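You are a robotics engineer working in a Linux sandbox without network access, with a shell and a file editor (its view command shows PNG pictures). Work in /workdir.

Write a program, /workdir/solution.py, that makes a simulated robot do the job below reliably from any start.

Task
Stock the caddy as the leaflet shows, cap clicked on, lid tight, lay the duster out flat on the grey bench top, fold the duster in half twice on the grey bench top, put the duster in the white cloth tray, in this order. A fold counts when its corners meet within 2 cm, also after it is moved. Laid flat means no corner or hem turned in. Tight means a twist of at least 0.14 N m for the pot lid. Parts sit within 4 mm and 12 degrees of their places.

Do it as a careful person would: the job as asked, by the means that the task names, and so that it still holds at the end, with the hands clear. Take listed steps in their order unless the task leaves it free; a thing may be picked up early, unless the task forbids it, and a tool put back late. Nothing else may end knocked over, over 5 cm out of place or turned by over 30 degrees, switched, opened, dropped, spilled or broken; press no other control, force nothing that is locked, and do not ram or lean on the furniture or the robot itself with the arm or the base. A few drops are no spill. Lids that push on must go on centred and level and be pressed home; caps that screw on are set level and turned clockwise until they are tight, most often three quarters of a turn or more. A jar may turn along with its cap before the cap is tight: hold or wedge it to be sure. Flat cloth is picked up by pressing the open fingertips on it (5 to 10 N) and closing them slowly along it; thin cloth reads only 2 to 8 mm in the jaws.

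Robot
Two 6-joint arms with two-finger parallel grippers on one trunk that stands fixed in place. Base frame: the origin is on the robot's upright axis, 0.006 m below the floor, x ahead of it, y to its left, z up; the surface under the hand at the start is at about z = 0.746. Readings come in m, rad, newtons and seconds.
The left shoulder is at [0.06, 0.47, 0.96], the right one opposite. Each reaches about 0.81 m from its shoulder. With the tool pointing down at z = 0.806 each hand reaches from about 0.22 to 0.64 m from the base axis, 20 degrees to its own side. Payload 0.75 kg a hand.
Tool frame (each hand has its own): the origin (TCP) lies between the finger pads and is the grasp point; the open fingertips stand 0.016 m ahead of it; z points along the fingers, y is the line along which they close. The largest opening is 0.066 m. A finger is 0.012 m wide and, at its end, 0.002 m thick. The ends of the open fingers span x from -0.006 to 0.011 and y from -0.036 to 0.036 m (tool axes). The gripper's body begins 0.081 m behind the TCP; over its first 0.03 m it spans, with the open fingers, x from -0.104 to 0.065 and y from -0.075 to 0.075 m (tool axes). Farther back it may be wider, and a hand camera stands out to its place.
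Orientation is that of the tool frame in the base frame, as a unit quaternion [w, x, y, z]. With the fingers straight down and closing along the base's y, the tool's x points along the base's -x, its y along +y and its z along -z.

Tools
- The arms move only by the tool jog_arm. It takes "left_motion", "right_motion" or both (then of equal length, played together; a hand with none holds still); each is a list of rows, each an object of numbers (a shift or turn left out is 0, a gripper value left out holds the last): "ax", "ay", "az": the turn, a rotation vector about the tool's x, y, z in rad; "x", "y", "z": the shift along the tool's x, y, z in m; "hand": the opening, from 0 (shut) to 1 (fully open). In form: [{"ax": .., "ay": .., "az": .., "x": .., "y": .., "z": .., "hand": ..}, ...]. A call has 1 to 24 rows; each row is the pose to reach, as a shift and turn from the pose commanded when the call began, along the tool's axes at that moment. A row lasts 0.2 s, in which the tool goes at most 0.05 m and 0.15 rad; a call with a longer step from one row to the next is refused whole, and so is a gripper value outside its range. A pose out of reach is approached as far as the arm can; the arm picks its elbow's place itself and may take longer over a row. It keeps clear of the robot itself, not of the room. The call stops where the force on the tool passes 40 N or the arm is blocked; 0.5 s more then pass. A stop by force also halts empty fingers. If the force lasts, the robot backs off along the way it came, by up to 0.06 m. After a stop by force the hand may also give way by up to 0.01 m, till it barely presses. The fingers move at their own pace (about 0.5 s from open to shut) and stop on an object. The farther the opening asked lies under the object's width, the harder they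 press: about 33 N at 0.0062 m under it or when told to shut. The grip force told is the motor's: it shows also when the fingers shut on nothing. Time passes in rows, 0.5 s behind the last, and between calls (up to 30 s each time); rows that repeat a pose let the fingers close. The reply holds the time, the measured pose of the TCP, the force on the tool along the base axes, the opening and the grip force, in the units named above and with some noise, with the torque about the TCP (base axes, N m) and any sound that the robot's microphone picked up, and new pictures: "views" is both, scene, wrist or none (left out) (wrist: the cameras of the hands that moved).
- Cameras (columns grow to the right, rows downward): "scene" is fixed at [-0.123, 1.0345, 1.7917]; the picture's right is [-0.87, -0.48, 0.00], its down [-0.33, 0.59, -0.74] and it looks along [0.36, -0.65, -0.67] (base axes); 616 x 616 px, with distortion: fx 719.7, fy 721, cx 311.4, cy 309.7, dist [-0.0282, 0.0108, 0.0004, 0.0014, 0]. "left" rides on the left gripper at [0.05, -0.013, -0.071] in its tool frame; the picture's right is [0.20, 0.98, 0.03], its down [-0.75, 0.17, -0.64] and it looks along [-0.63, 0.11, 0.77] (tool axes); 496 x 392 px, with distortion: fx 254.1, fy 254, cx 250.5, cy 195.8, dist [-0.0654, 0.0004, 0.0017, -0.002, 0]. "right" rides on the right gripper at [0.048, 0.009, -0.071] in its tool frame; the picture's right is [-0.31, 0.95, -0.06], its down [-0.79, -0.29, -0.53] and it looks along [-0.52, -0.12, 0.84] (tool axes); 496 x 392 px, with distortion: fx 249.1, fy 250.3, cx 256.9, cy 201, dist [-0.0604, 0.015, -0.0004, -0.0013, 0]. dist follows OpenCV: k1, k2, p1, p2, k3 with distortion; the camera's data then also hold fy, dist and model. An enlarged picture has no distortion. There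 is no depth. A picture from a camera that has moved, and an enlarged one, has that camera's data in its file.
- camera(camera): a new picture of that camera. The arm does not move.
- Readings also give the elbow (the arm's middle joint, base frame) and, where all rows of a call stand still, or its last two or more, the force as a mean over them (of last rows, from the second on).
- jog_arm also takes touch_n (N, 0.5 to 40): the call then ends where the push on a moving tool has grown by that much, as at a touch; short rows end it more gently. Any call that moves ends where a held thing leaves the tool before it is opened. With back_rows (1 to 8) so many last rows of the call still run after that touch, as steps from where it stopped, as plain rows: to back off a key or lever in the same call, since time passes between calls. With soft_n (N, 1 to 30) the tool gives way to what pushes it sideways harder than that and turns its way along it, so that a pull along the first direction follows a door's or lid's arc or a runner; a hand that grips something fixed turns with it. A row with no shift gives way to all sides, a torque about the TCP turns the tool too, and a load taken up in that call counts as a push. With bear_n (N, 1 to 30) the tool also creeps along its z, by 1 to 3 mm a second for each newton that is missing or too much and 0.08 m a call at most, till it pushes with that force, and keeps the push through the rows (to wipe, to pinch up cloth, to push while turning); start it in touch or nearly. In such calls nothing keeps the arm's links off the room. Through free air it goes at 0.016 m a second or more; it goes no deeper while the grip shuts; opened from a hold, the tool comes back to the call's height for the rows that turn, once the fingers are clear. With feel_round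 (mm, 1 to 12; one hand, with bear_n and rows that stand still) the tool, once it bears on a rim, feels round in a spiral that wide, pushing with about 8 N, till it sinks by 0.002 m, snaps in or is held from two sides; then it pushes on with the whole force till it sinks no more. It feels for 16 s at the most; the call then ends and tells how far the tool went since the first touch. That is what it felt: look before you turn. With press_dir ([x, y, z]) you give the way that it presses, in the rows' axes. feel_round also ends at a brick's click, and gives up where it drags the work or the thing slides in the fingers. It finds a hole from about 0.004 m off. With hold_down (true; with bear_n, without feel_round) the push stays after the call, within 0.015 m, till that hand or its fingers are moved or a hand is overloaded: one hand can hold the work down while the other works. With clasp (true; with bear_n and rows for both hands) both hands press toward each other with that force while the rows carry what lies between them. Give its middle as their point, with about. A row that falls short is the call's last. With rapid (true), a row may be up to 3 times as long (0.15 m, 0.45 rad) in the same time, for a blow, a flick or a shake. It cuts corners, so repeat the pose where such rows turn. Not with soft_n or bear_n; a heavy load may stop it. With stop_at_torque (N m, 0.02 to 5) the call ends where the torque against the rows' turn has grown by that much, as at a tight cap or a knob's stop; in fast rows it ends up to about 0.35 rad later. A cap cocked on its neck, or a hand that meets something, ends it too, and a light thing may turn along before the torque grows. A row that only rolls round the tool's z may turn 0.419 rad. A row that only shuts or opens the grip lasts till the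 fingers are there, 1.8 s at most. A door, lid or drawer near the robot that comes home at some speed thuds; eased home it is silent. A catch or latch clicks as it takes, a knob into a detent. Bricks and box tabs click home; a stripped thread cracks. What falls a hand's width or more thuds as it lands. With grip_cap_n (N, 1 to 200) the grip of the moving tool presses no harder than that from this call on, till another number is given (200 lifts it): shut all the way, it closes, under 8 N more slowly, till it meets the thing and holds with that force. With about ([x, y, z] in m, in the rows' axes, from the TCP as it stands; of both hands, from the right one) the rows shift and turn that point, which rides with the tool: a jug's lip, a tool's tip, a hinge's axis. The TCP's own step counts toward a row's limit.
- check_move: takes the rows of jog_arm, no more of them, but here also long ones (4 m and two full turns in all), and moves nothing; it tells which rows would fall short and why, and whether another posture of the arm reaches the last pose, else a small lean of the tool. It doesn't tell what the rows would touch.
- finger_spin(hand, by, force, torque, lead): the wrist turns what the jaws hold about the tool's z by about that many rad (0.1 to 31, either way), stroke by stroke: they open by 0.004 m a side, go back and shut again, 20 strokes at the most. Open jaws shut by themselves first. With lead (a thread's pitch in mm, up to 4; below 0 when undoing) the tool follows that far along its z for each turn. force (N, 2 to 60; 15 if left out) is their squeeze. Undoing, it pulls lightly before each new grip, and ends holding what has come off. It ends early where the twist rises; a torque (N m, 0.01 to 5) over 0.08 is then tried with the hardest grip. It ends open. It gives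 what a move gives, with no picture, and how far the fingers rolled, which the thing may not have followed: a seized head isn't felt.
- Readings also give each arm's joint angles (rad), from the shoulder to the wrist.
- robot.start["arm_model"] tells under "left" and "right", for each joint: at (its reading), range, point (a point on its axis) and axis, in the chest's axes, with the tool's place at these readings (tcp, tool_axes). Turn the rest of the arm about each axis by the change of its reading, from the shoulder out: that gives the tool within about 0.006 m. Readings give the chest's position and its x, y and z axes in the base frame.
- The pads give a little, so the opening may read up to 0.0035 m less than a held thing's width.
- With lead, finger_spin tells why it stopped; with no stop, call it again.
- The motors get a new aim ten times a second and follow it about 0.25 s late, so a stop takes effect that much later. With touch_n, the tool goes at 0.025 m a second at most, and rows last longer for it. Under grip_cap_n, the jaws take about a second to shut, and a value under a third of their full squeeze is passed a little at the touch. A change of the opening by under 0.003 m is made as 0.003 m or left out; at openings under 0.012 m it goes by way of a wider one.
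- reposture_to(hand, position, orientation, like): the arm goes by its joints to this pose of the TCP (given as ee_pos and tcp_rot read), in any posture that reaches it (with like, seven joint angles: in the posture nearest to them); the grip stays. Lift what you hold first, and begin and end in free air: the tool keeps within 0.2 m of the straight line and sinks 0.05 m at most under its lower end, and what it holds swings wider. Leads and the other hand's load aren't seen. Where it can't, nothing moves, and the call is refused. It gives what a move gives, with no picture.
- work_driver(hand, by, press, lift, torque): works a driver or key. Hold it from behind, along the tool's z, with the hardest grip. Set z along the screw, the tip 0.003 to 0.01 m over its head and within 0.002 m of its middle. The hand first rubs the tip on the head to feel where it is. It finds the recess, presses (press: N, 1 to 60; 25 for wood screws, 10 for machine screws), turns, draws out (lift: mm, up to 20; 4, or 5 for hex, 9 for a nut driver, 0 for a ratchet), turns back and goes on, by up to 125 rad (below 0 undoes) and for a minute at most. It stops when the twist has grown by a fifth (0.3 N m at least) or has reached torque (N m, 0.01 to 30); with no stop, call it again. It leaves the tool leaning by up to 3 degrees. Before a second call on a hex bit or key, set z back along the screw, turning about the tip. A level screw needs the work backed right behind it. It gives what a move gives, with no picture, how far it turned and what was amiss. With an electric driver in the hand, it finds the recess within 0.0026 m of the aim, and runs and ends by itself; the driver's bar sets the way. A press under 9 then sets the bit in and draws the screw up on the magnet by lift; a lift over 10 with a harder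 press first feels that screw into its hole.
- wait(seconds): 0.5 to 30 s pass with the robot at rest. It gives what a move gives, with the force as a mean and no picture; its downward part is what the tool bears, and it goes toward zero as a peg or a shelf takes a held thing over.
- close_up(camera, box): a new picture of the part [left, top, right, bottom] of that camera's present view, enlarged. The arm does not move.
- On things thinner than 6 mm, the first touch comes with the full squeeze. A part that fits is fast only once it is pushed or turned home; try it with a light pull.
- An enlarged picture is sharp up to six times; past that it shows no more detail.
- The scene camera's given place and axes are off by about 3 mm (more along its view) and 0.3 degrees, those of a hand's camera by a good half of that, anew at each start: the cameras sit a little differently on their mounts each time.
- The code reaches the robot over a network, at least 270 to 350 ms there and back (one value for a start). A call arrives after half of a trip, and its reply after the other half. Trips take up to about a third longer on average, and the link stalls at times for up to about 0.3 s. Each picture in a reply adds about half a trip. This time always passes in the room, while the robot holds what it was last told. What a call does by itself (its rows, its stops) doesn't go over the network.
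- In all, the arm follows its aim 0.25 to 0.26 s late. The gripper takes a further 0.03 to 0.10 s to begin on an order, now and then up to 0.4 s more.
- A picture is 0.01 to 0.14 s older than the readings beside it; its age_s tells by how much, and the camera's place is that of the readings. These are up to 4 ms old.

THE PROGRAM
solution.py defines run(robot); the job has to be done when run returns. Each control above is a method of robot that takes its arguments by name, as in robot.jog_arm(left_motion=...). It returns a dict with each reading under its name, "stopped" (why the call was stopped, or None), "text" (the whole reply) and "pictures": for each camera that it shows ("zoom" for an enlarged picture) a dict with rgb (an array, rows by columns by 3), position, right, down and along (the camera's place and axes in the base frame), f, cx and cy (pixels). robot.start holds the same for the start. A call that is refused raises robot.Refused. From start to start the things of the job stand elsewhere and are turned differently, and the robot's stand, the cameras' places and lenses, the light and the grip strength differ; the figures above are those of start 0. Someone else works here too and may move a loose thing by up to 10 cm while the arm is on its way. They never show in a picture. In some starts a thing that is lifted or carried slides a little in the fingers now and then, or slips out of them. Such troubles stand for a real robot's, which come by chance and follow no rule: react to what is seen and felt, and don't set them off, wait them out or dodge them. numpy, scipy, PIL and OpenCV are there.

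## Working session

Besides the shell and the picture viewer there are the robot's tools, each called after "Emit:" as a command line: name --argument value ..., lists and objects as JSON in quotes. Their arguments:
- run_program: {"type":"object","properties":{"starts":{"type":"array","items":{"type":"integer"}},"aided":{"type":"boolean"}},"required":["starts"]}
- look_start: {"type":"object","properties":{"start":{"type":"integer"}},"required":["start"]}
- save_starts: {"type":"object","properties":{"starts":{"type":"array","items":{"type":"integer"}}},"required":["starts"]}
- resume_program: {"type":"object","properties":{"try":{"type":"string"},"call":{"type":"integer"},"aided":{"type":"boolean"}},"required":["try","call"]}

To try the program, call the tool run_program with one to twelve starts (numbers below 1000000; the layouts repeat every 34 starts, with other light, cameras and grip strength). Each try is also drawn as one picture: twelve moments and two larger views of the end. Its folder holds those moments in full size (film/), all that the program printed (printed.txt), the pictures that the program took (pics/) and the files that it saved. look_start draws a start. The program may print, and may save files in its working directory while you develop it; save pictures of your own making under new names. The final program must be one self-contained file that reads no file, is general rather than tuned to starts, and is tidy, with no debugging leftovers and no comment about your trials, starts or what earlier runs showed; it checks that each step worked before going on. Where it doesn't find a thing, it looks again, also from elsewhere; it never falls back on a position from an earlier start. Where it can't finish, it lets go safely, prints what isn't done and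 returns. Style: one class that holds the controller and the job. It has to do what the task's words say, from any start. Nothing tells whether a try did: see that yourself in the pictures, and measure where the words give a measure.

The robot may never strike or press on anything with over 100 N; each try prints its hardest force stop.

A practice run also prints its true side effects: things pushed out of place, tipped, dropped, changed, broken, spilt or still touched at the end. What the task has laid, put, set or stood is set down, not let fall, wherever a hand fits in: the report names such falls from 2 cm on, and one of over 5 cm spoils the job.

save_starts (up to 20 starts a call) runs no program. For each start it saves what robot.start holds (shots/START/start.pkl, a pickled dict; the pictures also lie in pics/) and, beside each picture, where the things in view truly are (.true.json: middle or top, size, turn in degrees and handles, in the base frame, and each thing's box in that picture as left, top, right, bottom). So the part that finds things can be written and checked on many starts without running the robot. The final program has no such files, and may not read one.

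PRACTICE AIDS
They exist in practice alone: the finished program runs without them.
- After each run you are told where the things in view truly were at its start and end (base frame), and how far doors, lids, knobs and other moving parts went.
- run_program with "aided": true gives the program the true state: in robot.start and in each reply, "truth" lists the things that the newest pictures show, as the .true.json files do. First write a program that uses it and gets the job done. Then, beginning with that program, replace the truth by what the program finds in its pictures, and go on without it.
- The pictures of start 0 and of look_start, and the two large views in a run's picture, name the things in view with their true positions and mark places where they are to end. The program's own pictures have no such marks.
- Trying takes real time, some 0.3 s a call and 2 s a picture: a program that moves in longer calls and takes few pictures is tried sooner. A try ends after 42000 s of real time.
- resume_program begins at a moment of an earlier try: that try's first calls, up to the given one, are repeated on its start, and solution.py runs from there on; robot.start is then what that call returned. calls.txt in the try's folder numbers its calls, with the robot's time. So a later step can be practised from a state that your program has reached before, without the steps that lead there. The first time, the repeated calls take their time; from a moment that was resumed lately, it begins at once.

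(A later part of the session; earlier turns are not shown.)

View /workdir/tmp/o.png

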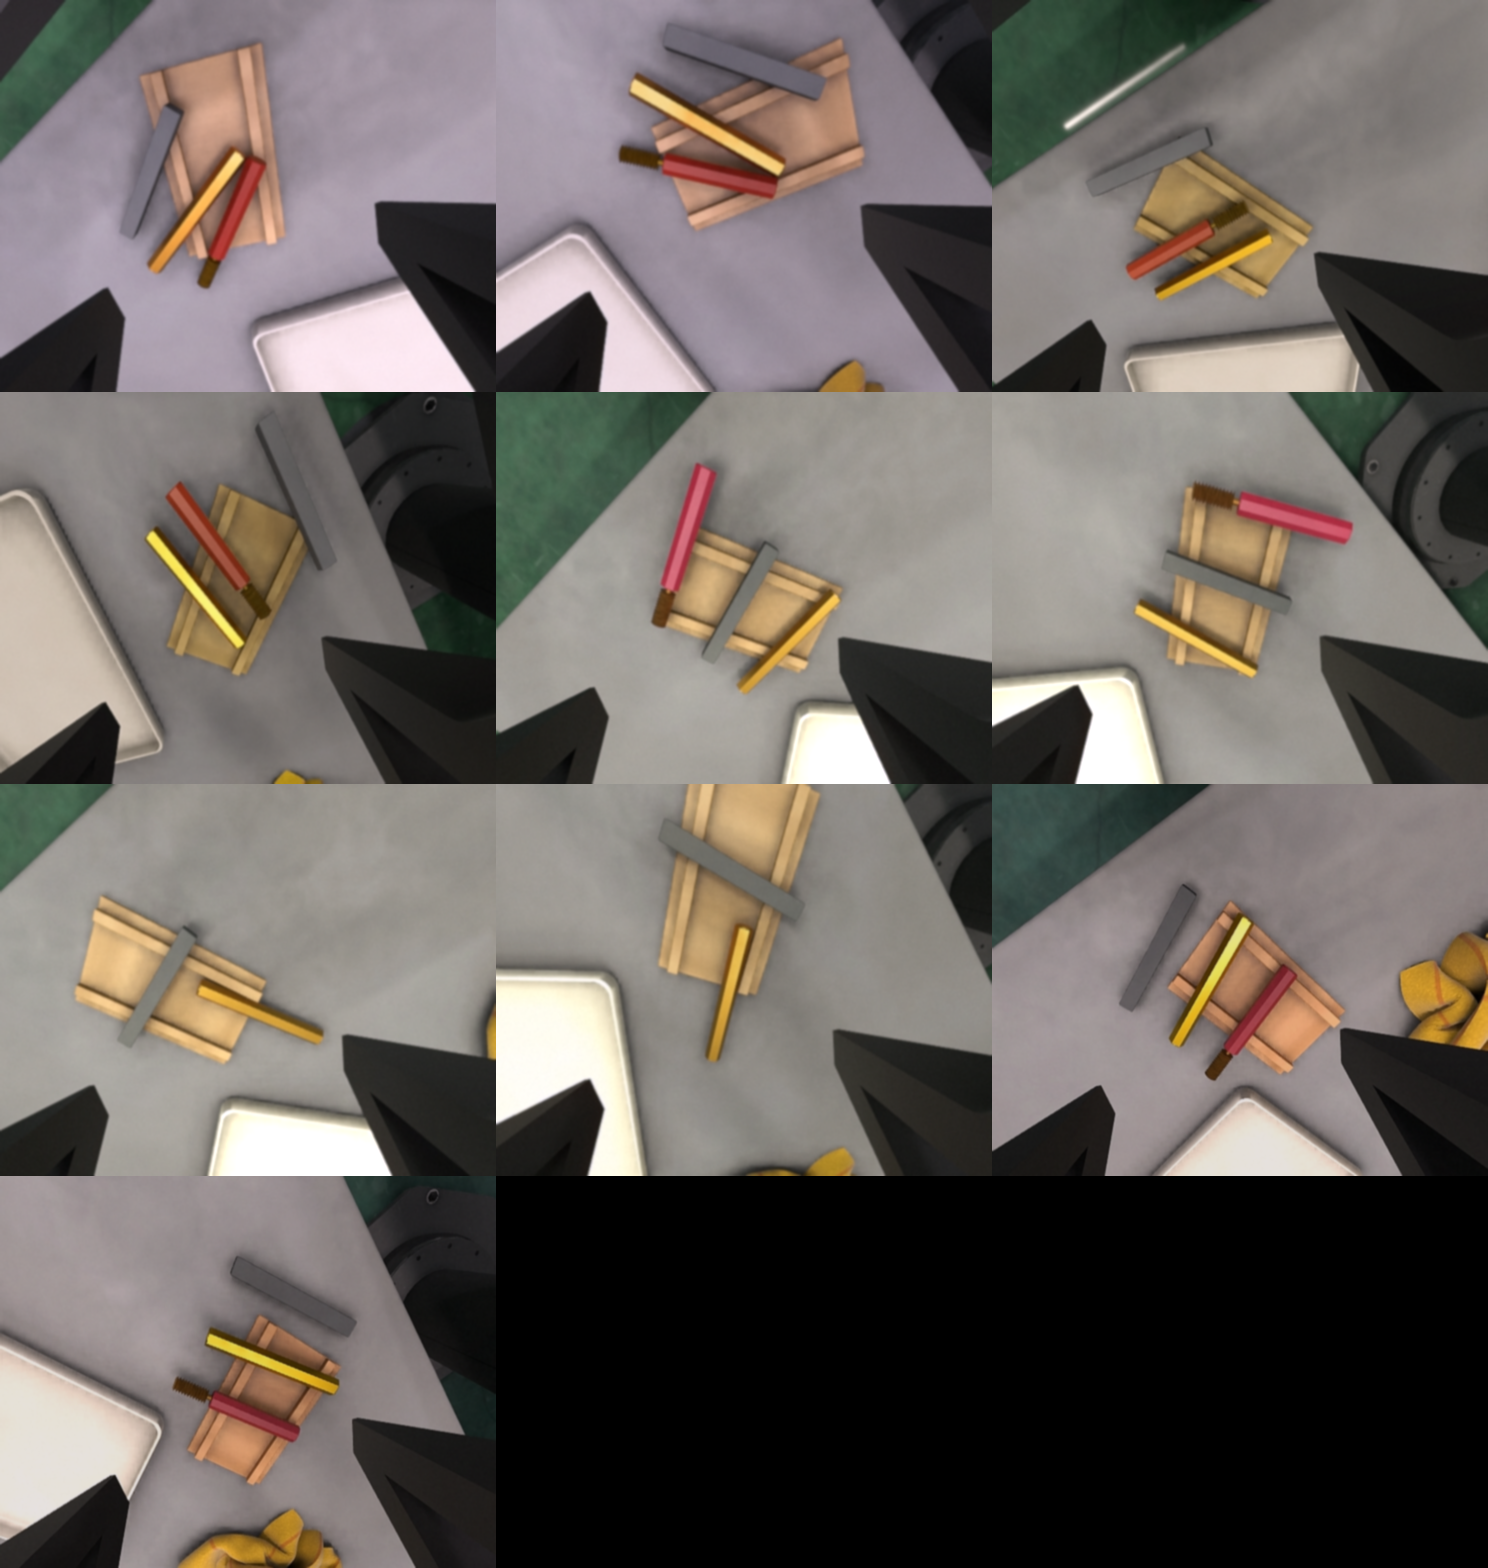

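```bash
cd /workdir && cat > tmp/y2.py <<'E'
def experiment(j):
    h='right'
    j.travel(h,j.posture(h,pose(pointing_down(0.),[.36,-.4,.95])))
    o=inverse(forward(h,j.aim[h]))
    for z in (.765,.83,.9,.96):
      for y in (-.05,-.2,-.33,-.47,-.6):
        for yaw in (0.,1.2,-1.2,2.2,-2.2):
            lo,hi=.08,.4;why=''
            for _ in range(6):
                x=(lo+hi)/2;T=pose(pointing_down(yaw),[x,y,z]);M=pose(pointing_down(yaw),[.4,y,z+.02])
                r=j.robot.check_move(right_motion=[j.row(o@M),j.row(o@T)]);t=r['text']
                if 'short' in t and 'row' in t and 'no row' not in t.lower(): lo=x;why=t
                else: hi=x
            T=pose(pointing_down(yaw),[hi,y,z]);P=carry(T,hand_points(.066));k=P[:,0].argmin()
            j.note(z,y,yaw,'x',round(hi,3),'q',backward(h,T),'pt',P[k]*1000,why[:170].replace('\n',' '))
    j.note(t)
E
python build.py tmp/y2.py
cat > tmp/b2.py <<'E'
from dev.util import *
from scipy.optimize import minimize
def ro(p):
    px,py,ph,rx,rw,ry,rh=p
    e=frame_outline(box_corners((px,py,ph)),'wood')
    for s in(-1,1): e+=frame_outline(box_corners((rw,ry,rh))+[s*rx,0,0],'any')[1::2]
    return lambda eye:e
ims=[]
for run,ns in (('024_start2',(252,254)),('024_start12',(217,219)),('024_start15',(245,247)),('024_start21',(226,228))):
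    V=views(run);vs=[load(V[n]) for n in ns];j=state(run,'tight');p=np.array([.08,.13,.004,.028,.008,.13,.012])
    s,f=polish(vs,ro(p),j.place['rest'],[1e-4,1e-4,.12,.006,.006,1e-4],0*UP);print(run,s,(f-j.place['rest'])[:3,3]*1000)
    for it in range(2):
      for k in (0,1,2,3,4,6):
        c=[(np.mean([agreement(v,ro(p+d*np.eye(7)[k]),f[None],.0005)[0] for v in vs]),d) for d in np.arange(-.003,.0031,.0005)];p[k]+=max(c)[1]
    print(p*1000,max(c))
    for v in vs:
        im=bgr(v['image'])
        for e in ro(p)(0):
            for q in project(v,carry(f,e[0])): cv2.circle(im,tuple(int(a+.5) for a in q),1,(255,0,255),-1)
        ims.append(cv2.resize(im,(496,392)))
cv2.imwrite('tmp/o.png',np.vstack([np.hstack(ims[i:i+2]) for i in (0,4)]))
E
./py tmp/b2.py
```

```text
024_start2 0.2829490725626538 [-1.56 -6.31  0.02]
[ 75.5 125.   -2.   27.    7.  130.    9. ] (np.float64(0.2993381669158157), np.float64(0.0))
024_start12 0.584427560764303 [  3.59 -15.99  -0.02]
[ 81.  131.    4.   28.    7.  130.   10.5] (np.float64(0.6228657263858312), np.float64(0.0))
024_start15 0.5084208171802689 [ 5.47 -8.78  0.  ]
[ 81.  130.    3.5  28.    7.  130.   11. ] (np.float64(0.5403101238234232), np.float64(0.0))
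024_start21 0.5635716999469269 [ 2.37 14.68  0.01]
[ 81.  131.    4.   28.    7.  130.   10.5] (np.float64(0.598587762876194), np.float64(0.0))
```

Emit:
run_program --starts '[12]' --aided true

```text
start 12: the program ran to its end; ended at 202 s after 601 calls; force stops 0; side effects: none; picture: runs/025_start12/film.png
truly, at the start (base frame, m): care caddy middle [0.499, 0.303, 0.755], turned 55.0 degrees; spray can middle [0.323, 0.358, 0.791], turned 67.0 degrees; grease pot middle [0.311, 0.212, 0.766], turned -149.0 degrees; oil bottle middle [0.294, 0.286, 0.79], turned 75.0 degrees; wire brush middle [0.341, -0.337, 0.759], turned -56.0 degrees; brass rod middle [0.371, -0.328, 0.758], turned 121.0 degrees; polishing stone middle [0.278, -0.336, 0.755], turned 32.0 degrees; can cap middle [0.337, 0.155, 0.754], turned -18.0 degrees; pot lid middle [0.283, -0.064, 0.747], turned 3.0 degrees; duster middle [0.477, -0.029, 0.759], its own corners [[0.377, 0.009, 0.746], [0.415, -0.102, 0.741], [0.537, 0.01, 0.741], [0.463, 0.074, 0.741]], 27% lying open; grey bench top top [0.583, -0.016, 0.74], turned -89.0 degrees; white cloth tray top [0.547, -0.368, 0.744], turned -109.0 degrees; tool rest middle [0.35, -0.306, 0.746], turned -58.0 degrees
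truly, at the end (base frame, m): care caddy middle [0.499, 0.303, 0.755], turned 55.0 degrees; spray can middle [0.323, 0.358, 0.791], turned 67.0 degrees; grease pot middle [0.311, 0.212, 0.766], turned -149.0 degrees; oil bottle middle [0.294, 0.286, 0.79], turned 75.0 degrees; wire brush middle [0.341, -0.337, 0.759], turned -56.0 degrees; brass rod middle [0.371, -0.328, 0.758], turned 121.0 degrees; polishing stone middle [0.278, -0.336, 0.755], turned 32.0 degrees; can cap middle [0.337, 0.155, 0.754], turned -18.0 degrees; pot lid middle [0.283, -0.064, 0.747], turned 3.0 degrees; duster middle [0.477, -0.029, 0.759], its own corners [[0.377, 0.009, 0.746], [0.415, -0.102, 0.741], [0.537, 0.01, 0.741], [0.463, 0.074, 0.741]], 27% lying open; grey bench top top [0.583, -0.016, 0.74], turned -89.0 degrees; white cloth tray top [0.547, -0.368, 0.744], turned -109.0 degrees; tool rest middle [0.35, -0.306, 0.746], turned -58.0 degrees; cloth tray middle [0.547, -0.368, 0.753], turned -109.0 degrees
```

```bash
cd /workdir && tail -2 runs/025_start12/notes.txt | cut -c1-300; sed -e 's/^\[[^]]*\]//' -e 's/  */ /g' runs/025_start12/notes.txt | awk '{print}' | sed -e "s/right hand.*row 2:/:/" -e 's/short by.*//' | cut -c1-150 | head -64
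```

```text
[1 2.5] 0.96 -0.6 -2.2 x 0.085 q [-1.38 -0.75  2.52  0.    1.37  0.82] pt [  -3.48 -679.07 1078.  ] 
[1 2.5] every row is in reach
 0.765 -0.05 0.0 x 0.235 q [1.18 0.65 1.64 0. 0.85 1.18] pt [171. -50. 837.] : the arm would meet the robot's body; 
 0.765 -0.05 1.2 x 0.245 q [ 1.16 0.66 1.62 0. 0.86 -0.04] pt [166.19 -42.97 838. ] : the arm would meet the robot's body; 
 0.765 -0.05 -1.2 x 0.245 q [1.16 0.66 1.62 0. 0.86 2.36] pt [166.19 -57.03 838. ] : the arm would meet the robot's body; 
 0.765 -0.05 2.2 x 0.24 q [ 1.17 0.66 1.63 0. 0.86 -1.03] pt [151.52 29.07 883. ] : the arm would meet the robot's body; 
 0.765 -0.05 -2.2 x 0.4 q [0.89 0.9 1.13 0. 1.11 3.09] pt [ 311.52 -129.07 883. ] : joint 6 at its end (1 is at the shoulder); 
 0.765 -0.2 0.0 x 0.235 q [1. 0.36 2.22 0. 0.56 1. ] pt [ 171. -200. 837.] : the arm would meet the robot's body; 
 0.765 -0.2 1.2 x 0.245 q [ 0.97 0.38 2.2 0. 0.57 -0.23] pt [ 166.19 -192.97 838. ] : the arm would meet the robot's body; 
 0.765 -0.2 -1.2 x 0.245 q [0.97 0.38 2.2 0. 0.57 2.17] pt [ 166.19 -207.03 838. ] : the arm would meet the robot's body; 
 0.765 -0.2 2.2 x 0.24 q [ 0.98 0.37 2.21 0. 0.56 -1.22] pt [ 151.52 -120.93 883. ] : the arm would meet the robot's body; 
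 0.765 -0.2 -2.2 x 0.27 q [0.91 0.4 2.14 0. 0.6 3.11] pt [ 181.52 -279.07 883. ] : joint 6 at its end (1 is at the shoulder); 
 0.765 -0.33 0.0 x 0.235 q [0.67 0.19 2.58 0. 0.38 0.67] pt [ 171. -330. 837.] : the arm would meet the robot's body; 
 0.765 -0.33 1.2 x 0.245 q [ 0.65 0.2 2.55 0. 0.39 -0.55] pt [ 166.19 -322.97 838. ] : the arm would meet the robot's body; 
 0.765 -0.33 -1.2 x 0.245 q [0.65 0.2 2.55 0. 0.39 1.85] pt [ 166.19 -337.03 838. ] : the arm would meet the robot's body; 
 0.765 -0.33 2.2 x 0.24 q [ 0.66 0.19 2.57 0. 0.38 -1.54] pt [ 151.52 -250.93 883. ] : the arm would meet the robot's body; 
 0.765 -0.33 -2.2 x 0.24 q [0.66 0.19 2.57 0. 0.38 2.86] pt [ 151.52 -409.07 883. ] : the arm would meet the robot's body; 
 0.765 -0.47 0.0 x 0.235 q [0. 0.1 2.75 0. 0.29 0. ] pt [ 171. -470. 837.] : the arm would meet the robot's body; 
 0.765 -0.47 1.2 x 0.245 q [ 0. 0.12 2.72 0. 0.31 -1.2 ] pt [ 166.19 -462.97 838. ] : the arm would meet the robot's body; 
 0.765 -0.47 -1.2 x 0.245 q [0. 0.12 2.72 0. 0.31 1.2 ] pt [ 166.19 -477.03 838. ] : the arm would meet the robot's body; 
 0.765 -0.47 2.2 x 0.245 q [ 0. 0.12 2.72 0. 0.31 -2.2 ] pt [ 156.52 -390.93 883. ] : the arm would meet the robot's body; 
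 0.765 -0.47 -2.2 x 0.245 q [0. 0.12 2.72 0. 0.31 2.2 ] pt [ 156.52 -549.07 883. ] : the arm would meet the robot's body; 
 0.765 -0.6 0.0 x 0.23 q [-0.65 0.17 2.62 0. 0.36 -0.65] pt [ 166. -600. 837.] : the arm would meet the robot's body; 
 0.765 -0.6 1.2 x 0.245 q [-0.61 0.19 2.57 0. 0.38 -1.81] pt [ 166.19 -592.97 838. ] : the arm would meet the robot's body; 
 0.765 -0.6 -1.2 x 0.245 q [-0.61 0.19 2.57 0. 0.38 0.59] pt [ 166.19 -607.03 838. ] : the arm would meet the robot's body; 
 0.765 -0.6 2.2 x 0.245 q [-0.61 0.19 2.57 0. 0.38 -2.81] pt [ 156.52 -520.93 883. ] : the arm would meet the robot's body; 
 0.765 -0.6 -2.2 x 0.24 q [-0.63 0.18 2.59 0. 0.37 1.57] pt [ 151.52 -679.07 883. ] : the arm would meet the robot's body; 
 0.83 -0.05 0.0 x 0.19 q [1.27 0.48 1.69 0. 0.97 1.27] pt [126. -50. 902.] : the arm would meet the robot's body; 
 0.83 -0.05 1.2 x 0.225 q [ 1.2 0.51 1.63 0. 1. -0. ] pt [146.19 -42.97 903. ] : the arm would meet the robot's body; 
 0.83 -0.05 -1.2 x 0.22 q [1.21 0.51 1.64 0. 0.99 2.41] pt [141.19 -57.03 903. ] : the arm would meet the robot's body; 
 0.83 -0.05 2.2 x 0.215 q [ 1.22 0.5 1.65 0. 0.99 -0.98] pt [126.52 29.07 948. ] : the arm would meet the robot's body; 
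 0.83 -0.05 -2.2 x 0.4 q [0.89 0.8 1.1 0. 1.24 3.09] pt [ 311.52 -129.07 948. ] right hand would fall short: row 1, 2 (row 1: joint 6 at its end (1 is
 0.83 -0.2 0.0 x 0.19 q [1.12 0.12 2.27 0. 0.74 1.12] pt [ 126. -200. 902.] : the arm would meet the robot's body; 
 0.83 -0.2 1.2 x 0.225 q [ 1.02 0.17 2.21 0. 0.77 -0.18] pt [ 146.19 -192.97 903. ] : the arm would meet the robot's body; 
 0.83 -0.2 -1.2 x 0.22 q [1.04 0.16 2.22 0. 0.76 2.24] pt [ 141.19 -207.03 903. ] : the arm would meet the robot's body; 
 0.83 -0.2 2.2 x 0.215 q [ 1.05 0.15 2.23 0. 0.76 -1.15] pt [ 126.52 -120.93 948. ] : the arm would meet the robot's body; 
 0.83 -0.2 -2.2 x 0.275 q [0.9 0.24 2.1 0. 0.81 3.1 ] pt [ 186.52 -279.07 948. ] : joint 6 at its end (1 is at the shoulder); 
 0.83 -0.33 0.0 x 0.19 q [ 0.82 -0.18 2.65 0. 0.67 0.82] pt [ 126. -330. 902.] : the arm would meet the robot's body; 
 0.83 -0.33 1.2 x 0.225 q [ 0.7 -0.1 2.57 0. 0.67 -0.5 ] pt [ 146.19 -322.97 903. ] : the arm would meet the robot's body; 
 0.83 -0.33 -1.2 x 0.225 q [ 0.7 -0.1 2.57 0. 0.67 1.9 ] pt [ 146.19 -337.03 903. ] : the arm would meet the robot's body; 
 0.83 -0.33 2.2 x 0.215 q [ 0.73 -0.12 2.59 0. 0.67 -1.47] pt [ 126.52 -250.93 948. ] : the arm would meet the robot's body; 
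 0.83 -0.33 -2.2 x 0.215 q [ 0.73 -0.12 2.59 0. 0.67 2.93] pt [ 126.52 -409.07 948. ] : the arm would meet the robot's body; 
 0.83 -0.47 0.0 x 0.21 q [ 0. -0.32 2.78 0. 0.68 0. ] pt [ 146. -470. 902.] : the arm would meet the robot's body; 
 0.83 -0.47 1.2 x 0.23 q [ 0. -0.25 2.72 0. 0.67 -1.2 ] pt [ 151.19 -462.97 903. ] : the arm would meet the robot's body; 
 0.83 -0.47 -1.2 x 0.23 q [ 0. -0.25 2.72 0. 0.67 1.2 ] pt [ 151.19 -477.03 903. ] : the arm would meet the robot's body; 
 0.83 -0.47 2.2 x 0.23 q [ 0. -0.25 2.72 0. 0.67 -2.2 ] pt [ 141.52 -390.93 948. ] : the arm would meet the robot's body; 
 0.83 -0.47 -2.2 x 0.225 q [ 0. -0.26 2.74 0. 0.67 2.2 ] pt [ 136.52 -549.07 948. ] : the arm would meet the robot's body; 
 0.83 -0.6 0.0 x 0.19 q [-0.79 -0.2 2.68 0. 0.66 -0.79] pt [ 126. -600. 902.] : the arm would meet the robot's body; 
 0.83 -0.6 1.2 x 0.225 q [-0.67 -0.12 2.59 0. 0.67 -1.87] pt [ 146.19 -592.97 903. ] : the arm would meet the robot's body; 
 0.83 -0.6 -1.2 x 0.215 q [-0.7 -0.14 2.62 0. 0.67 0.5 ] pt [ 136.19 -607.03 903. ] : the arm would meet the robot's body; 
 0.83 -0.6 2.2 x 0.175 q [-0.85 -0.23 2.71 0. 0.67 -3.05] pt [ 86.52 -520.93 948. ] : the arm would meet the robot's body; 
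 0.83 -0.6 -2.2 x 0.215 q [-0.7 -0.14 2.62 0. 0.67 1.5 ] pt [ 126.52 -679.07 948. ] : the arm would meet the robot's body; 
 0.9 -0.05 0.0 x 0.085 q [1.51 0.31 1.7 0. 1.13 1.51] pt [ 21. -50. 972.] 
 0.9 -0.05 1.2 x 0.085 q [1.51 0.31 1.7 0. 1.13 0.31] pt [ 6.19 -42.97 973. ] 
 0.9 -0.05 -1.2 x 0.085 q [1.51 0.31 1.7 0. 1.13 2.71] pt [ 6.19 -57.03 973. ] 
 0.9 -0.05 2.2 x 0.085 q [ 1.51 0.31 1.7 0. 1.13 -0.69] pt [ -3.48 29.07 1018. ] 
 0.9 -0.05 -2.2 x 0.4 q [0.89 0.73 1. 0. 1.42 3.09] pt [ 311.52 -129.07 1018. ] right hand would fall short: row 1, 2 (row 1: joint 6 at its end (1 is
 0.9 -0.2 0.0 x 0.085 q [ 1.48 -0.13 2.28 0. 0.99 1.48] pt [ 21. -200. 972.] 
 0.9 -0.2 1.2 x 0.085 q [ 1.48 -0.13 2.28 0. 0.99 0.28] pt [ 6.19 -192.97 973. ] 
 0.9 -0.2 -1.2 x 0.085 q [ 1.48 -0.13 2.28 0. 0.99 2.68] pt [ 6.19 -207.03 973. ] 
 0.9 -0.2 2.2 x 0.085 q [ 1.48 -0.13 2.28 0. 0.99 -0.72] pt [ -3.48 -120.93 1018. ] 
 0.9 -0.2 -2.2 x 0.28 q [0.89 0.1 2. 0. 1.04 3.09] pt [ 191.52 -279.07 1018. ] : joint 6 at its end (1 is at the shoulder); 
 0.9 -0.33 0.0 x 0.085 q [ 1.39 -0.61 2.67 0. 1.08 1.39] pt [ 21. -330. 972.] 
 0.9 -0.33 1.2 x 0.085 q [ 1.39 -0.61 2.67 0. 1.08 0.19] pt [ 6.19 -322.97 973. ] 
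 0.9 -0.33 -1.2 x 0.085 q [ 1.39 -0.61 2.67 0. 1.08 2.59] pt [ 6.19 -337.03 973. ] 
 0.9 -0.33 2.2 x 0.085 q [ 1.39 -0.61 2.67 0. 1.08 -0.81] pt [ -3.48 -250.93 1018. ] 
```

```bash
cd /workdir && cat > tmp/b3.py <<'E'
from dev.util import *
for run in ('024_start2','024_start21'):
    V=views(run)
    for n,(f,l) in V.items():
        if l['args']['camera']=='right':
            im=cv2.imread(f)[...,::-1].reshape(-1,3).astype(float);v=im.mean(1);m=(v>70)&(np.ptp(im,axis=1)<.3*v)
            print(run,n,l['control'],np.median(im[m],0),round(m.mean(),2),l['grey'],l['frame'][:3,3])
E
./py tmp/b3.py
```

```text
024_start2 20 camera [145. 152. 140.] 0.66 [155. 155. 155.] [ 0.54 -0.35  1.04]
024_start2 21 close_up [131. 129. 132.] 0.64 [153.41 162.27 152.84] [ 0.54 -0.35  1.04]
024_start2 23 camera [131. 138. 129.] 0.56 [153.41 162.27 152.84] [ 0.46 -0.03  0.99]
024_start2 24 close_up [139. 137. 140.] 0.57 [136.38 143.85 135.57] [ 0.46 -0.03  0.99]
024_start2 26 close_up [132. 129. 133.] 0.68 [136.38 143.85 135.57] [ 0.46 -0.2   1.03]
024_start2 28 close_up [147. 144. 148.] 0.68 [136.38 143.85 135.57] [ 0.27 -0.2   1.1 ]
024_start2 30 close_up [135. 132. 136.] 0.67 [136.38 143.85 135.57] [ 0.33 -0.11  1.19]
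024_start2 32 close_up [146. 143. 147.] 0.64 [136.38 143.85 135.57] [0.14 0.05 0.99]
024_start2 34 close_up [147. 144. 148.] 0.61 [136.38 143.85 135.57] [ 0.18 -0.18  1.02]
024_start2 63 camera [148. 155. 145.] 0.66 [136.38 143.85 135.57] [ 0.4  -0.21  1.05]
024_start2 69 camera [154. 162. 150.] 0.62 [136.38 143.85 135.57] [ 0.25 -0.27  1.06]
024_start2 70 close_up [155. 152. 155.] 0.73 [136.38 143.85 135.57] [ 0.25 -0.28  1.06]
024_start2 71 close_up [115. 113. 115.] 0.61 [136.38 143.85 135.57] [ 0.25 -0.28  1.06]
024_start2 252 close_up [148. 145. 148.] 0.7 [136.38 143.85 135.57] [ 0.24 -0.34  1.04]
024_start2 254 close_up [139. 136. 139.] 0.68 [136.38 143.85 135.57] [ 0.28 -0.46  1.04]
024_start2 260 close_up [135. 132. 135.] 0.7 [136.38 143.85 135.57] [ 0.24 -0.34  1.04]
024_start2 262 close_up [154. 151. 154.] 0.68 [136.38 143.85 135.57] [ 0.28 -0.46  1.04]
024_start2 264 close_up [107. 105. 107.] 0.41 [136.38 143.85 135.57] [ 0.33 -0.35  0.88]
024_start2 274 close_up [131. 130. 131.] 0.36 [136.38 143.85 135.57] [ 0.42 -0.09  0.89]
024_start2 306 close_up [112. 110. 113.] 0.6 [136.38 143.85 135.57] [ 0.33 -0.47  0.88]
024_start2 317 close_up [133. 132. 136.] 0.42 [136.38 143.85 135.57] [0.33 0.   0.94]
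024_start2 348 close_up [ 99.  97. 100.] 0.56 [136.38 143.85 135.57] [ 0.29 -0.49  0.88]
024_start2 354 close_up [104. 102. 105.] 0.47 [136.38 143.85 135.57] [ 0.25 -0.41  0.89]
024_start21 21 camera [171. 175. 171.] 0.64 [155. 155. 155.] [ 0.36 -0.16  1.22]
024_start21 22 close_up [154. 148. 148.] 0.8 [155.8  159.25 157.44] [ 0.36 -0.16  1.22]
024_start21 24 camera [171. 174. 172.] 0.63 [155.8  159.25 157.44] [ 0.39 -0.19  1.13]
024_start21 25 close_up [154. 147. 145.] 0.82 [165.66 169.38 167.47] [ 0.39 -0.19  1.13]
024_start21 27 close_up [137. 132. 131.] 0.83 [165.66 169.38 167.47] [ 0.16 -0.17  1.14]
024_start21 29 close_up [136. 131. 130.] 0.72 [165.66 169.38 167.47] [0.02 0.02 1.13]
024_start21 31 close_up [146. 141. 140.] 0.76 [165.66 169.38 167.47] [0.31 0.12 1.02]
024_start21 33 close_up [145. 138. 136.] 0.8 [165.66 169.38 167.47] [ 0.13 -0.02  1.07]
024_start21 35 close_up [146. 140. 139.] 0.82 [165.66 169.38 167.47] [ 0.25 -0.12  1.25]
024_start21 226 close_up [159. 152. 149.] 0.67 [165.66 169.38 167.47] [ 0.28 -0.27  1.04]
024_start21 228 close_up [165. 158. 158.] 0.65 [165.66 169.38 167.47] [ 0.34 -0.39  1.05]
024_start21 230 close_up [130. 124. 121.] 0.33 [165.66 169.38 167.47] [ 0.37 -0.23  0.88]
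024_start21 240 close_up [157. 152. 150.] 0.54 [165.66 169.38 167.47] [ 0.3  -0.    0.87]
024_start21 262 close_up [149. 143. 142.] 0.53 [165.66 169.38 167.47] [ 0.38 -0.36  0.89]
024_start21 280 close_up [142. 136. 135.] 0.85 [165.66 169.38 167.47] [0.32 0.03 0.86]
024_start21 289 close_up [168. 161. 159.] 0.61 [165.66 169.38 167.47] [0.29 0.01 0.9 ]
024_start21 310 close_up [158. 152. 151.] 0.68 [165.66 169.38 167.47] [ 0.32 -0.38  0.88]
024_start21 320 close_up [170. 162. 160.] 0.61 [165.66 169.38 167.47] [ 0.22 -0.31  1.05]
024_start21 322 close_up [170. 163. 163.] 0.57 [165.66 169.38 167.47] [ 0.28 -0.43  1.05]
024_start21 324 close_up [141. 135. 134.] 0.71 [165.66 169.38 167.47] [ 0.33 -0.39  0.87]
024_start21 334 close_up [161. 156. 154.] 0.55 [165.66 169.38 167.47] [ 0.36 -0.    0.92]
```

```bash
cd /workdir && cat > tmp/b3.py <<'E'
from dev.util import *
for run in ('024_start2','024_start21','024_start12','024_start15','024_start29','024_start9'):
    V=views(run);D={}
    for n,(f,l) in V.items():
            im=cv2.imread(f)[...,::-1].reshape(-1,3).astype(float);v=im.mean(1);m=(v>70)&(np.ptp(im,axis=1)<.2*v)
            if m.mean()>.3: c=im[m].mean(0);D.setdefault((l['args']['camera'],l['control']),[]).append(c/c.mean())
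    print(run,*[f"{k[0][0]}{k[1][:2]}{(np.median(v,0)*100).round().astype(int)}" for k,v in sorted(D.items())])
E
./py tmp/b3.py
```

```text
024_start2 lca[103  98  99] lcl[103  99  98] rca[100 104  96] rcl[101  99 100] sca[105  99  95] scl[105  98  97]
024_start21 lca[104 102  95] lcl[108  98  93] rca[100 102  98] rcl[103  99  97] sca[108  99  93] scl[107  99  94]
024_start12 lca[101 103  96] lcl[105 101  93] rca[ 99 104  97] rcl[100 103  97] sca[ 99 105  96] scl[ 99 103  98]
024_start15 lca[106 101  93] lcl[107 104  89] rca[ 98 105  97] rcl[ 99 106  95]
024_start29 lca[100 101  99] lcl[ 95 102 103] rca[ 99  99 102] rcl[ 94 102 105] sca[ 95 102 103] scl[ 93 102 105]
024_start9 lca[103  99  98] lcl[106  99  95] rca[106 100  95] rcl[106  99  95] sca[107  99  94] scl[107  98  95]
```

```bash
cd /workdir && cat > tmp/e1.py <<'E'
from dev.ed import *
# white balance per kind of picture
sub('30_control.py','self.grey = {name: np.full(3, 155.0) for name in pictures}','self.grey = {kind: np.full(3, 155.0) for kind in itertools.product(pictures, (False, True))}')
sub('40_look.py','''        if camera == "scene":
            return make_view(picture, self.scene_frame, self.grey[camera])''','''        grey = self.grey[camera, points is not None]
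        if camera == "scene":
            return make_view(picture, self.scene_frame, grey)''')
sub('40_look.py','self.camera_frame(camera), self.grey[camera])','self.camera_frame(camera), grey)')
put('40_look.py','balance','''
    def balance(self, camera, centre):
        """Correct the white balance of a camera's plain and enlarged pictures by the bench round a place."""
        spots = level_grid(centre, 0.22, 0.008).reshape(-1, 3)
        for enlarged in (False, True):
            view = self.look(camera, spots if enlarged else None)
            colours = sample(view["image"], project(view, spots))
            value = colours.mean(1)
            plain = (value > 0.4) & (np.ptp(colours, axis=1) < 0.35 * value)
            if plain.sum() > 60:
                self.grey[camera, enlarged] *= np.percentile(colours[plain], 60, axis=0)
''')
sub('40_look.py','self.balance("scene", self.look("scene"), middle)','self.balance("scene", middle)')
sub('40_look.py','self.balance(hand, self.look(hand), self.place','self.balance(hand, self.place')
sub('/workdir/dev/harness.py',"e['grey'] = self.grey[k['camera']]","e['grey'] = self.grey[k['camera'], control == 'close_up'].copy()")
sub('/workdir/dev/harness.py',"self.stocker = 'left'","self.stocker = 'left'; self.__dict__.setdefault('mishaps', 0); self.grey = {(c, z): self.grey.get((c, z), self.grey.get(c)).copy() for c in self.wide for z in (False, True)}")
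sub('/workdir/dev/harness.py',"'stops so far', 'stopped in'))","'stops so far', 'stopped in')) and 'stops so far' not in l")
# rest and body
sub('10_head.py','REST_SIZE = (0.08, 0.13, 0.012)','REST_SIZE = (0.08, 0.13, 0.012)\nREST_PLATE, REST_RAIL, RAIL_AT = (0.08, 0.13, 0.004), (0.008, 0.13, 0.012), 0.028')
sub('10_head.py','[2.2, 1.14, 2.6, 2.85, 2.0, 2.85]','[2.2, 1.14, 2.72, 2.85, 2.0, 2.85]')
sub('10_head.py','PLATFORM_EDGE = 0.21','PLATFORM_EDGE, PLATFORM_TOP = 0.172, 0.885')
sub('40_look.py','spots[..., 0] - PLATFORM_EDGE)','spots[..., 0] - PLATFORM_EDGE - 0.04)')
sub('10_head.py','''    else:
        size = BOXES[name]
        gaps = [np.abs(x) - size[0] / 2, np.abs(y) - size[1] / 2, z - size[2]]
''','''    else:
        size = BOXES[name]
        gaps = [np.abs(x) - size[0] / 2, np.abs(y) - size[1] / 2, z - size[2]]
        if name == "rest":
            gaps[2] = np.clip(np.abs(np.abs(x) - RAIL_AT) - REST_RAIL[0] / 2, gaps[2], z - REST_PLATE[2])
''')
sub('20_vision.py','''        edges = frame_outline(box_corners(REST_SIZE), "wood")''','''        edges = frame_outline(box_corners(REST_PLATE), "wood") + [
            edge for side in (-1, 1) for edge in frame_outline(box_corners(REST_RAIL) + side * RAIL_AT * EX, "any")[1::2]]''')
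sub('35_plan.py','''        points = carry(tool, hand_points(width))
''','''        points = carry(tool, hand_points(width))
        told = np.vstack([points, carry(forward(hand, q), hand_points(width))])
        platform = np.maximum(told[:, 0] - PLATFORM_EDGE, told[:, 2] - PLATFORM_TOP).min()
''')
sub('35_plan.py','return (np.min(gaps, 0) - girth).min()','return min((np.min(gaps, 0) - girth).min(), platform)')
sub('35_plan.py','come to the bench and the things on it','come to the robot\'s platform, the bench and the things on it')
sub('20_vision.py','''def outline_of(name):
    """The function that gives a thing's edges for a place of the eye."""
''','''def outline_of(name, mirroring=False):
    """The function that gives a thing's edges for a place of the eye."""
    if mirroring and name == "rod":
        return lambda eye: [(points, directions, "any") for points, directions, _ in bar_outline(name, eye)]
''')
E
./py tmp/e1.py; python build.py -; cat > tmp/b4.py <<'E'
from dev.util import *
import re
for run in ('024_start12','024_start2','024_start21','024_start29','023_start18'):
    V=views(run);d=glob.glob(f'runs/{run}')[0];log=pickle.load(open(d+'/log.pkl','rb'));j=state(run,'tight')
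    for line in open(d+'/notes.txt'):
        m=re.match(r'\[(\d+) .*load rod',line)
        if m:
            n=int(m[1]);vs=[load(V[n-1]),load(V[n])];l=V[n][1];t=[t for e in log[n-2:n] for t in e['reply'].get('truth',[]) if t['name']=='brass rod'][-1]
            j.truth['brass rod']=t;c=carry(inverse(j.to_true()),t['centre']);T=l['tool']['left']
            R=about_z(bearing(T[:3,1])-np.pi/2);g=pose(R,c-.055*UP+[.001,.001,0])
            out=[]
            for mir in (False,True):
                sp=np.array([0.015, 0.06, 0.05, 0.002, 0.001, 0.003]);o=outline_of('rod',mir)
                s,f=max((polish(vs,o,g@pose(about_z(r),0),sp,.086*UP) for r in (0,np.pi/6)),key=lambda e:e[0])
                f,fo,_=fit_pose(vs,o,f,sp/2,(.0012,.0007),.086*UP)
                out+=[round(s,2),fo,j.miss('rod',f)[1],round(np.degrees(np.arccos(f[2,2])),1),'|']
            print(run,n,*out,t.get('tilt'))
E
./py tmp/b4.py
```

```text
024_start12 275 0.28 [0.3  0.52] [1.5, -0.3, -0.0] 1.5 | 0.7 [0.93 0.89] [-0.1, 0.3, 0.6] 1.0 | 1
024_start12 297 0.36 [0.42 0.57] [-0.6, 0.5, -0.1] 6.2 | 0.74 [0.96 0.9 ] [-0.5, 0.1, -0.1] 6.8 | 7
024_start12 307 0.33 [0.45 0.46] [-0.1, 0.8, -1.5] 3.3 | 0.69 [0.94 0.87] [0.2, 1.1, 0.0] 2.3 | 3
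024_start12 330 0.28 [0.26 0.54] [-0.8, 0.8, -0.4] 3.4 | 0.74 [0.95 0.89] [-0.3, -0.1, -0.0] 5.2 | 6
024_start12 354 0.26 [0.2  0.53] [-1.1, 1.6, -0.9] 4.8 | 0.66 [0.8 0.9] [-1.2, 1.6, -0.3] 5.5 | 8
024_start2 328 0.31 [0.61 0.46] [0.0, 0.3, -1.6] 1.0 | 0.71 [0.96 0.83] [0.0, -0.2, 0.6] 1.5 | 179
024_start2 338 0.32 [0.57 0.46] [-0.2, 0.9, -1.3] 2.0 | 0.72 [0.96 0.8 ] [-0.0, 0.3, 1.1] 1.5 | 178
024_start21 300 0.38 [0.54 0.75] [0.3, -0.6, 0.7] 0.7 | 0.74 [1.   0.84] [0.3, -1.0, 0.5] 0.5 | 179
024_start29 281 0.3 [0.43 0.41] [-1.0, 0.2, 0.6] 1.0 | 0.78 [0.99 0.96] [-0.8, 0.2, 0.2] 1.2 | 178
023_start18 368 0.32 [0.68 0.31] [0.7, 0.1, -0.3] 3.0 | 0.71 [0.96 0.71] [0.2, 0.2, 0.5] 3.1 | 177
```

```bash
cd /workdir && cat > tmp/e1.py <<'E'
from dev.ed import *
F='60_stock.py'
put(F,'best_hold','''
    def best_hold(self, hand, load):
        """The best way to take a thing with a given grip: (ease, tool pose, opening) or None."""
        name, grip = load
        frame, count = self.place[name], BARS[name][0] * 2 if name in BARS else 32
        outward = bearing(frame[:3, :3].T @ (frame[:3, 3] - SHOULDER[hand])) * (name not in BARS)
        tools = [frame @ pose(about_z(outward + roll), 0) @ inverse(grip) for roll in np.arange(count) * 2 * np.pi / count]
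        tools = [tool for tool in tools if abs(tool[2, 1]) < 0.3 and tool[2, 2] < 0]
        if name in BARS:
            tools = [tool for tool in tools
                     if self.clearance(hand, self.posture(hand, tool), 2 * RADIUS[name], ("duster", *BARS)) > 0.002]
        for play, pushed in ((0.016, ()), (0.01, ()), (0.007, tuple(BARS))):
            width = 2 * RADIUS[name] + play
            options = [(ease - abs(tool[2, 1]) + 40 * play, tool, width) for tool in tools
                       for ease in [self.ease(hand, tool, width, (name, *pushed))] if ease is not None]
            if options:
                return max(options, key=lambda option: option[0])
        return None
''')
put(F,'best_carry','''
    def best_carry(self, hand, name, goal, skip, grips):
        """Of some (cost, grip), the one that best suits a thing's place and its goal: (ease, grip) or None."""
        random, options = np.random.default_rng(self.mishaps), []
        for cost, grip in grips:
            hold = self.best_hold(hand, (name, grip))
            placing = hold and (goal is None and (0.0,) or self.best_placing(hand, (name, grip), goal, skip))
            if placing:
                options.append((hold[0] + placing[0] - cost + 0.07 * self.mishaps * random.normal(), grip))
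        return max(options, key=lambda option: option[0], default=None)
''')
put(F,'free_spots','''
    def waysides(self, name, near, mover):
        """Poses on the bench with room for a thing, in reach of the hands that need it, the best first."""
        spots = self.work_area(0.02)
        room = np.min([distance_to(other, frame, spots + 0.008 * UP)
                       for other, frame in self.place.items() if other != name], 0) - 0.035 * (name in BARS)
        reach = np.array([length(flat(spots - SHOULDER[hand])) for hand in (HANDS if name in BARS else (mover, self.stocker))])
        cost = 0.5 * length(flat(spots - near)) - 4 * np.minimum(room, 0.08) + np.abs(reach - 0.5).sum(0)
        good = (room > 0.04) & (reach.min(0) > 0.3) & (reach.max(0) < 0.68) & (self.bench_margin(spots) > 0.05)
        stances = [np.eye(4)]
        if name in BARS:
            stances = [pose(about_y(way * np.pi / 2), [-way * HEIGHT[name] / 2, 0, RADIUS[name] + 0.002]) for way in (-1, 1)]
        return [shifted(stance, spot) for spot in spots[good][np.argsort(cost[good])][:60:6] for stance in stances]
''')
put(F,'holds','''
    def holds(self, hand, name):
        return -0.007 < self.width(hand) - 2 * RADIUS[name] < 0.005 and self.now[hand + "_grasp_force"] > 8
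''')
put(F,'sight','''
    def sight(self, hand, name):
        """Correct a thing's place by a close look from the hand; gives how far it was off."""
        guess, middle = self.place[name], HEIGHT[name] / 2 * UP
        if name in BARS:
            view = self.look(hand, self.extent(name, margin=0.03))
            score, frame = polish([view], outline_of(name), guess, [0.015, 0.04, 0.05, 0.003, 0.001, 0.003], middle)
            self.track_rest([view])
            self.note('sight', name, score, self.miss(name, frame)); self.draw(view, [outline_of(name), outline_of('rest')], [frame, self.place['rest']], name)  #D
        else:
            score, frame = self.confirm(name, hand, guess, 0.012)
        if score < (0.4 if name == "stone" else 0.25):
            self.lost[name] = self.place.pop(name)[:3, 3]
            raise RuntimeError(f"the {name} is not where it was")
        self.place[name] = frame
        return length(carry(frame, middle) - carry(guess, middle))
''')
sub(F,'''        self.set_jaws(hand, 0.0)
        self.note('closed\'''','''        self.play({hand: [self.aim[hand]] * 3}, {hand: np.array([2 * RADIUS[name] + 0.002, 2 * RADIUS[name] - 0.003, 0.0])})
        self.note('closed\'''')
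sub(F,'''        self.close_on(hand, name, tool @ grip)
        self.slide(hand, shifted(tool, 0.045 * UP))''','''        if self.tool(hand)[2, 3] > tool[2, 3] + 0.005:
            raise RuntimeError(f"the fingers don't get round the {name}")
        self.close_on(hand, name, tool @ grip)
        self.slide(hand, shifted(tool, 0.045 * UP), 0.012)''')
put(F,'set_down','''
    def put_aside(self, hand):
        """Set the load down on the bench where it can be taken better, and draw the hand back."""
        name = self.held[hand][0]
        placings = (self.best_placing(hand, self.held[hand], goal)
                    for goal in self.waysides(name, self.load_pose(hand)[:3, 3], hand))
        _, tool = next(filter(None, placings), (0, None))
        if tool is None:
            raise RuntimeError(f"there is no room to set the {name} down")
        self.travel(hand, self.posture(hand, shifted(tool, 0.045 * UP)))
        self.approach(hand, tool, (0.008,))
        self.slide(hand, shifted(tool, -0.003 * UP), 0.005, touching=True)
        self.place[name] = self.load_pose(hand)
        if name not in BARS:
            self.place[name] = pose(np.eye(3), flat(self.place[name][:3, 3]) + self.level * UP)
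        self.let_go(hand)
        if name in BARS:
            self.lost[name] = self.extent(name, self.place.pop(name)).mean(0)
''')
sub(F,'polish(views, outline_of(name), guess @','polish(views, outline_of(name, True), guess @')
sub(F,'fit_pose(views, outline_of(name), frame, spread / 2','fit_pose(views, outline_of(name, True), frame, spread / 2')
sub(F,'score, frame = polish([view], outline_of(name), guess, [0.03, 0.03, 0.2','score, frame = polish([view], outline_of(name, True), guess, [0.03, 0.03, 0.2')
sub(F,'''        self.place[name] = self.seat(name)

''','''        self.place[name] = self.seat(name)
        if score < 0.17:
            self.seated.remove(name)
            self.lost[name] = self.lost["caddy"] = self.place.pop(name)[:3, 3]
            raise RuntimeError(f"the {name} didn't stay in its place")

''')
put(F,'fetch','''
    def fetch_bar(self, name):
        """Take a bar by its side, if possible with the hand that passes it on."""
        grips = [(20 * lower + 0.5 * abs(abs(lean) - 1.57) + 90 * ahead, grip_of(LOW_GRIP_AT[name] - lower, lean, ahead))
                 for lower in (0.0, 0.01, 0.02) for lean in (1.57, 1.3, 1.85, -1.57, -1.3, -1.85, 1.0, 2.15)
                 for ahead in (-0.004, -0.001, 0.0025)]
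        frames = [self.place[name], self.place[name] @ pose(about_y(np.pi), HEIGHT[name] * UP)][:1 if name == "brush" else 2]
        for hand in (OTHER[self.stocker], self.stocker):
            options = []
            for frame in frames:
                self.place[name] = frame
                options += [(*option, frame) for option in [self.best_carry(hand, name, None, (), grips)] if option]
            if options:
                _, grip, self.place[name] = max(options, key=lambda option: option[0])
                self.note('grip', name, carry(inverse(grip), PADS) * 1000, grip[:3, 2])  #D
                return self.pick(hand, name, grip)
        self.lost[name] = self.extent(name, self.place.pop(name)).mean(0)
        raise RuntimeError(f"the {name} can't be taken")

    def fetch(self, name):
        """Take a round part into the stocking hand, or else so that it can be put within its reach."""
        grips = [(0.12 * rank, grip_of(GRIP_AT[name], lean)) for rank, lean in enumerate(LEANS)]
        option = self.best_carry(self.stocker, name, self.seat(name), ("caddy", SEATS[name][0]), grips[:-1])
        if option:
            return self.pick(self.stocker, name, option[1])
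        grips += [(1.2 + 100 * ahead, grip_of(min(GRIP_AT[name] + 0.007, HEIGHT[name] - 0.002), lean, ahead))
                  for ahead in (0.003, 0.006) for lean in (0.85, 0.92, 1.0)]
        for hand in (self.stocker, OTHER[self.stocker]):
            possible = [entry for entry in grips if self.best_hold(hand, (name, entry[1]))]
            for goal in self.waysides(name, self.place[name][:3, 3], hand):
                option = self.best_carry(hand, name, goal, (), possible)
                if option:
                    self.pick(hand, name, option[1])
                    return self.put_aside(hand)
        raise RuntimeError(f"the {name} is out of reach")
''')
F='50_find.py'
put(F,'find_bars','''
    def track_rest(self, views):
        """Correct the tool rest's place if it shows in some close views."""
        if "rest" in self.place:
            score, frame = polish(views, outline_of("rest"), self.place["rest"], [0, 0, 0.12, 0.008, 0.01, 0], 0 * UP)
            self.note('rest', score, self.miss('rest', frame), np.degrees(bearing(frame[:, 0])))  #D
            if score > 0.3:
                self.place["rest"] = frame

    def find_bars(self, names, near):
        """Look from two sides for bars that lie near a place."""
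        hand, views = self.nearer_hand(near), []
        centre = flat(near) + (self.level + 0.014) * UP
        for yaw in (-0.7, 0.7):
            if self.hover(hand, centre, 0.31, yaw + 0.3 * np.sin(2 * self.mishaps)):
                views.append(self.look(hand, centre + 0.17 * heading(np.arange(8) * np.pi / 4)))
        for name in names if views else ():
            guesses = [frame for view in views for score, frame in lying_poses(view, name, centre, 0.14) if score > 0.2]
            score, frame = max((polish(views, outline_of(name), guess, [0.06, 0.06, 0.1, 0.003, 0.006, 0.003],
                                       0.05 * UP) for guess in guesses), key=lambda entry: entry[0], default=(0, None))
            self.note('bar', name, score, frame is not None and self.miss(name, frame))  #D
            if score > {"brush": 0.28, "rod": 0.33, "stone": 0.46}[name]:
                lowest = carry(frame, [0.02 * UP, 0.08 * UP])[:, 2].min() - RADIUS[name]
                self.place[name] = shifted(frame, max(0.0, self.level - lowest) * UP)
        if views:
            self.track_rest(views)
''')
F='90_job.py'
put(F,'achieve','''
    def achieve(self, step, *arguments, tries=8):
        """Do a step, again if something goes wrong."""
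        for self.mishaps in range(tries):
            try:
                if self.mishaps:
                    self.recover()
                return step(*arguments)
            except (RuntimeError, self.robot.Refused) as error:
                self.note('FAILED', step.__name__, arguments, error)  #D
                trouble = error
        raise RuntimeError(trouble)
''')
put(F,'stock','''
    def stock(self, name):
        hand, helper = self.stocker, OTHER[self.stocker]
        if "caddy" in self.lost:
            self.refind_caddy()
            del self.lost["caddy"]
        for _ in range(8):
            if name in self.seated:
                return self.check_seat(hand, name)
            if self.held[hand]:
                self.fit_in(hand)
            elif self.held[helper]:
                (self.hand_over if name in BARS else self.put_aside)(helper)
            elif name in self.place:
                (self.fetch_bar if name in BARS else self.fetch)(name)
            else:
                self.locate(name)
        raise RuntimeError(f"the {name} is not in its place")
''')
sub('60_stock.py','''            raise RuntimeError(f"the {name} can't be placed with this grip")''','''            return self.put_aside(hand)''')
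sub('30_control.py','        self.lost = {}\n','        self.lost = {}\n        self.mishaps = 0\n')
sub('30_control.py','0.025 + GRAVITY_LAG','0.025 + 2 * GRAVITY_LAG')
sub('/workdir/tmp/y1.py','j.stock,n,tries=4','j.stock,n,tries=5')
E
./py tmp/e1.py; python build.py tmp/y1.py; grep -n "set_down\|free_spots" src/*.py; python -c "import solution"
```

```text
(no output)
```

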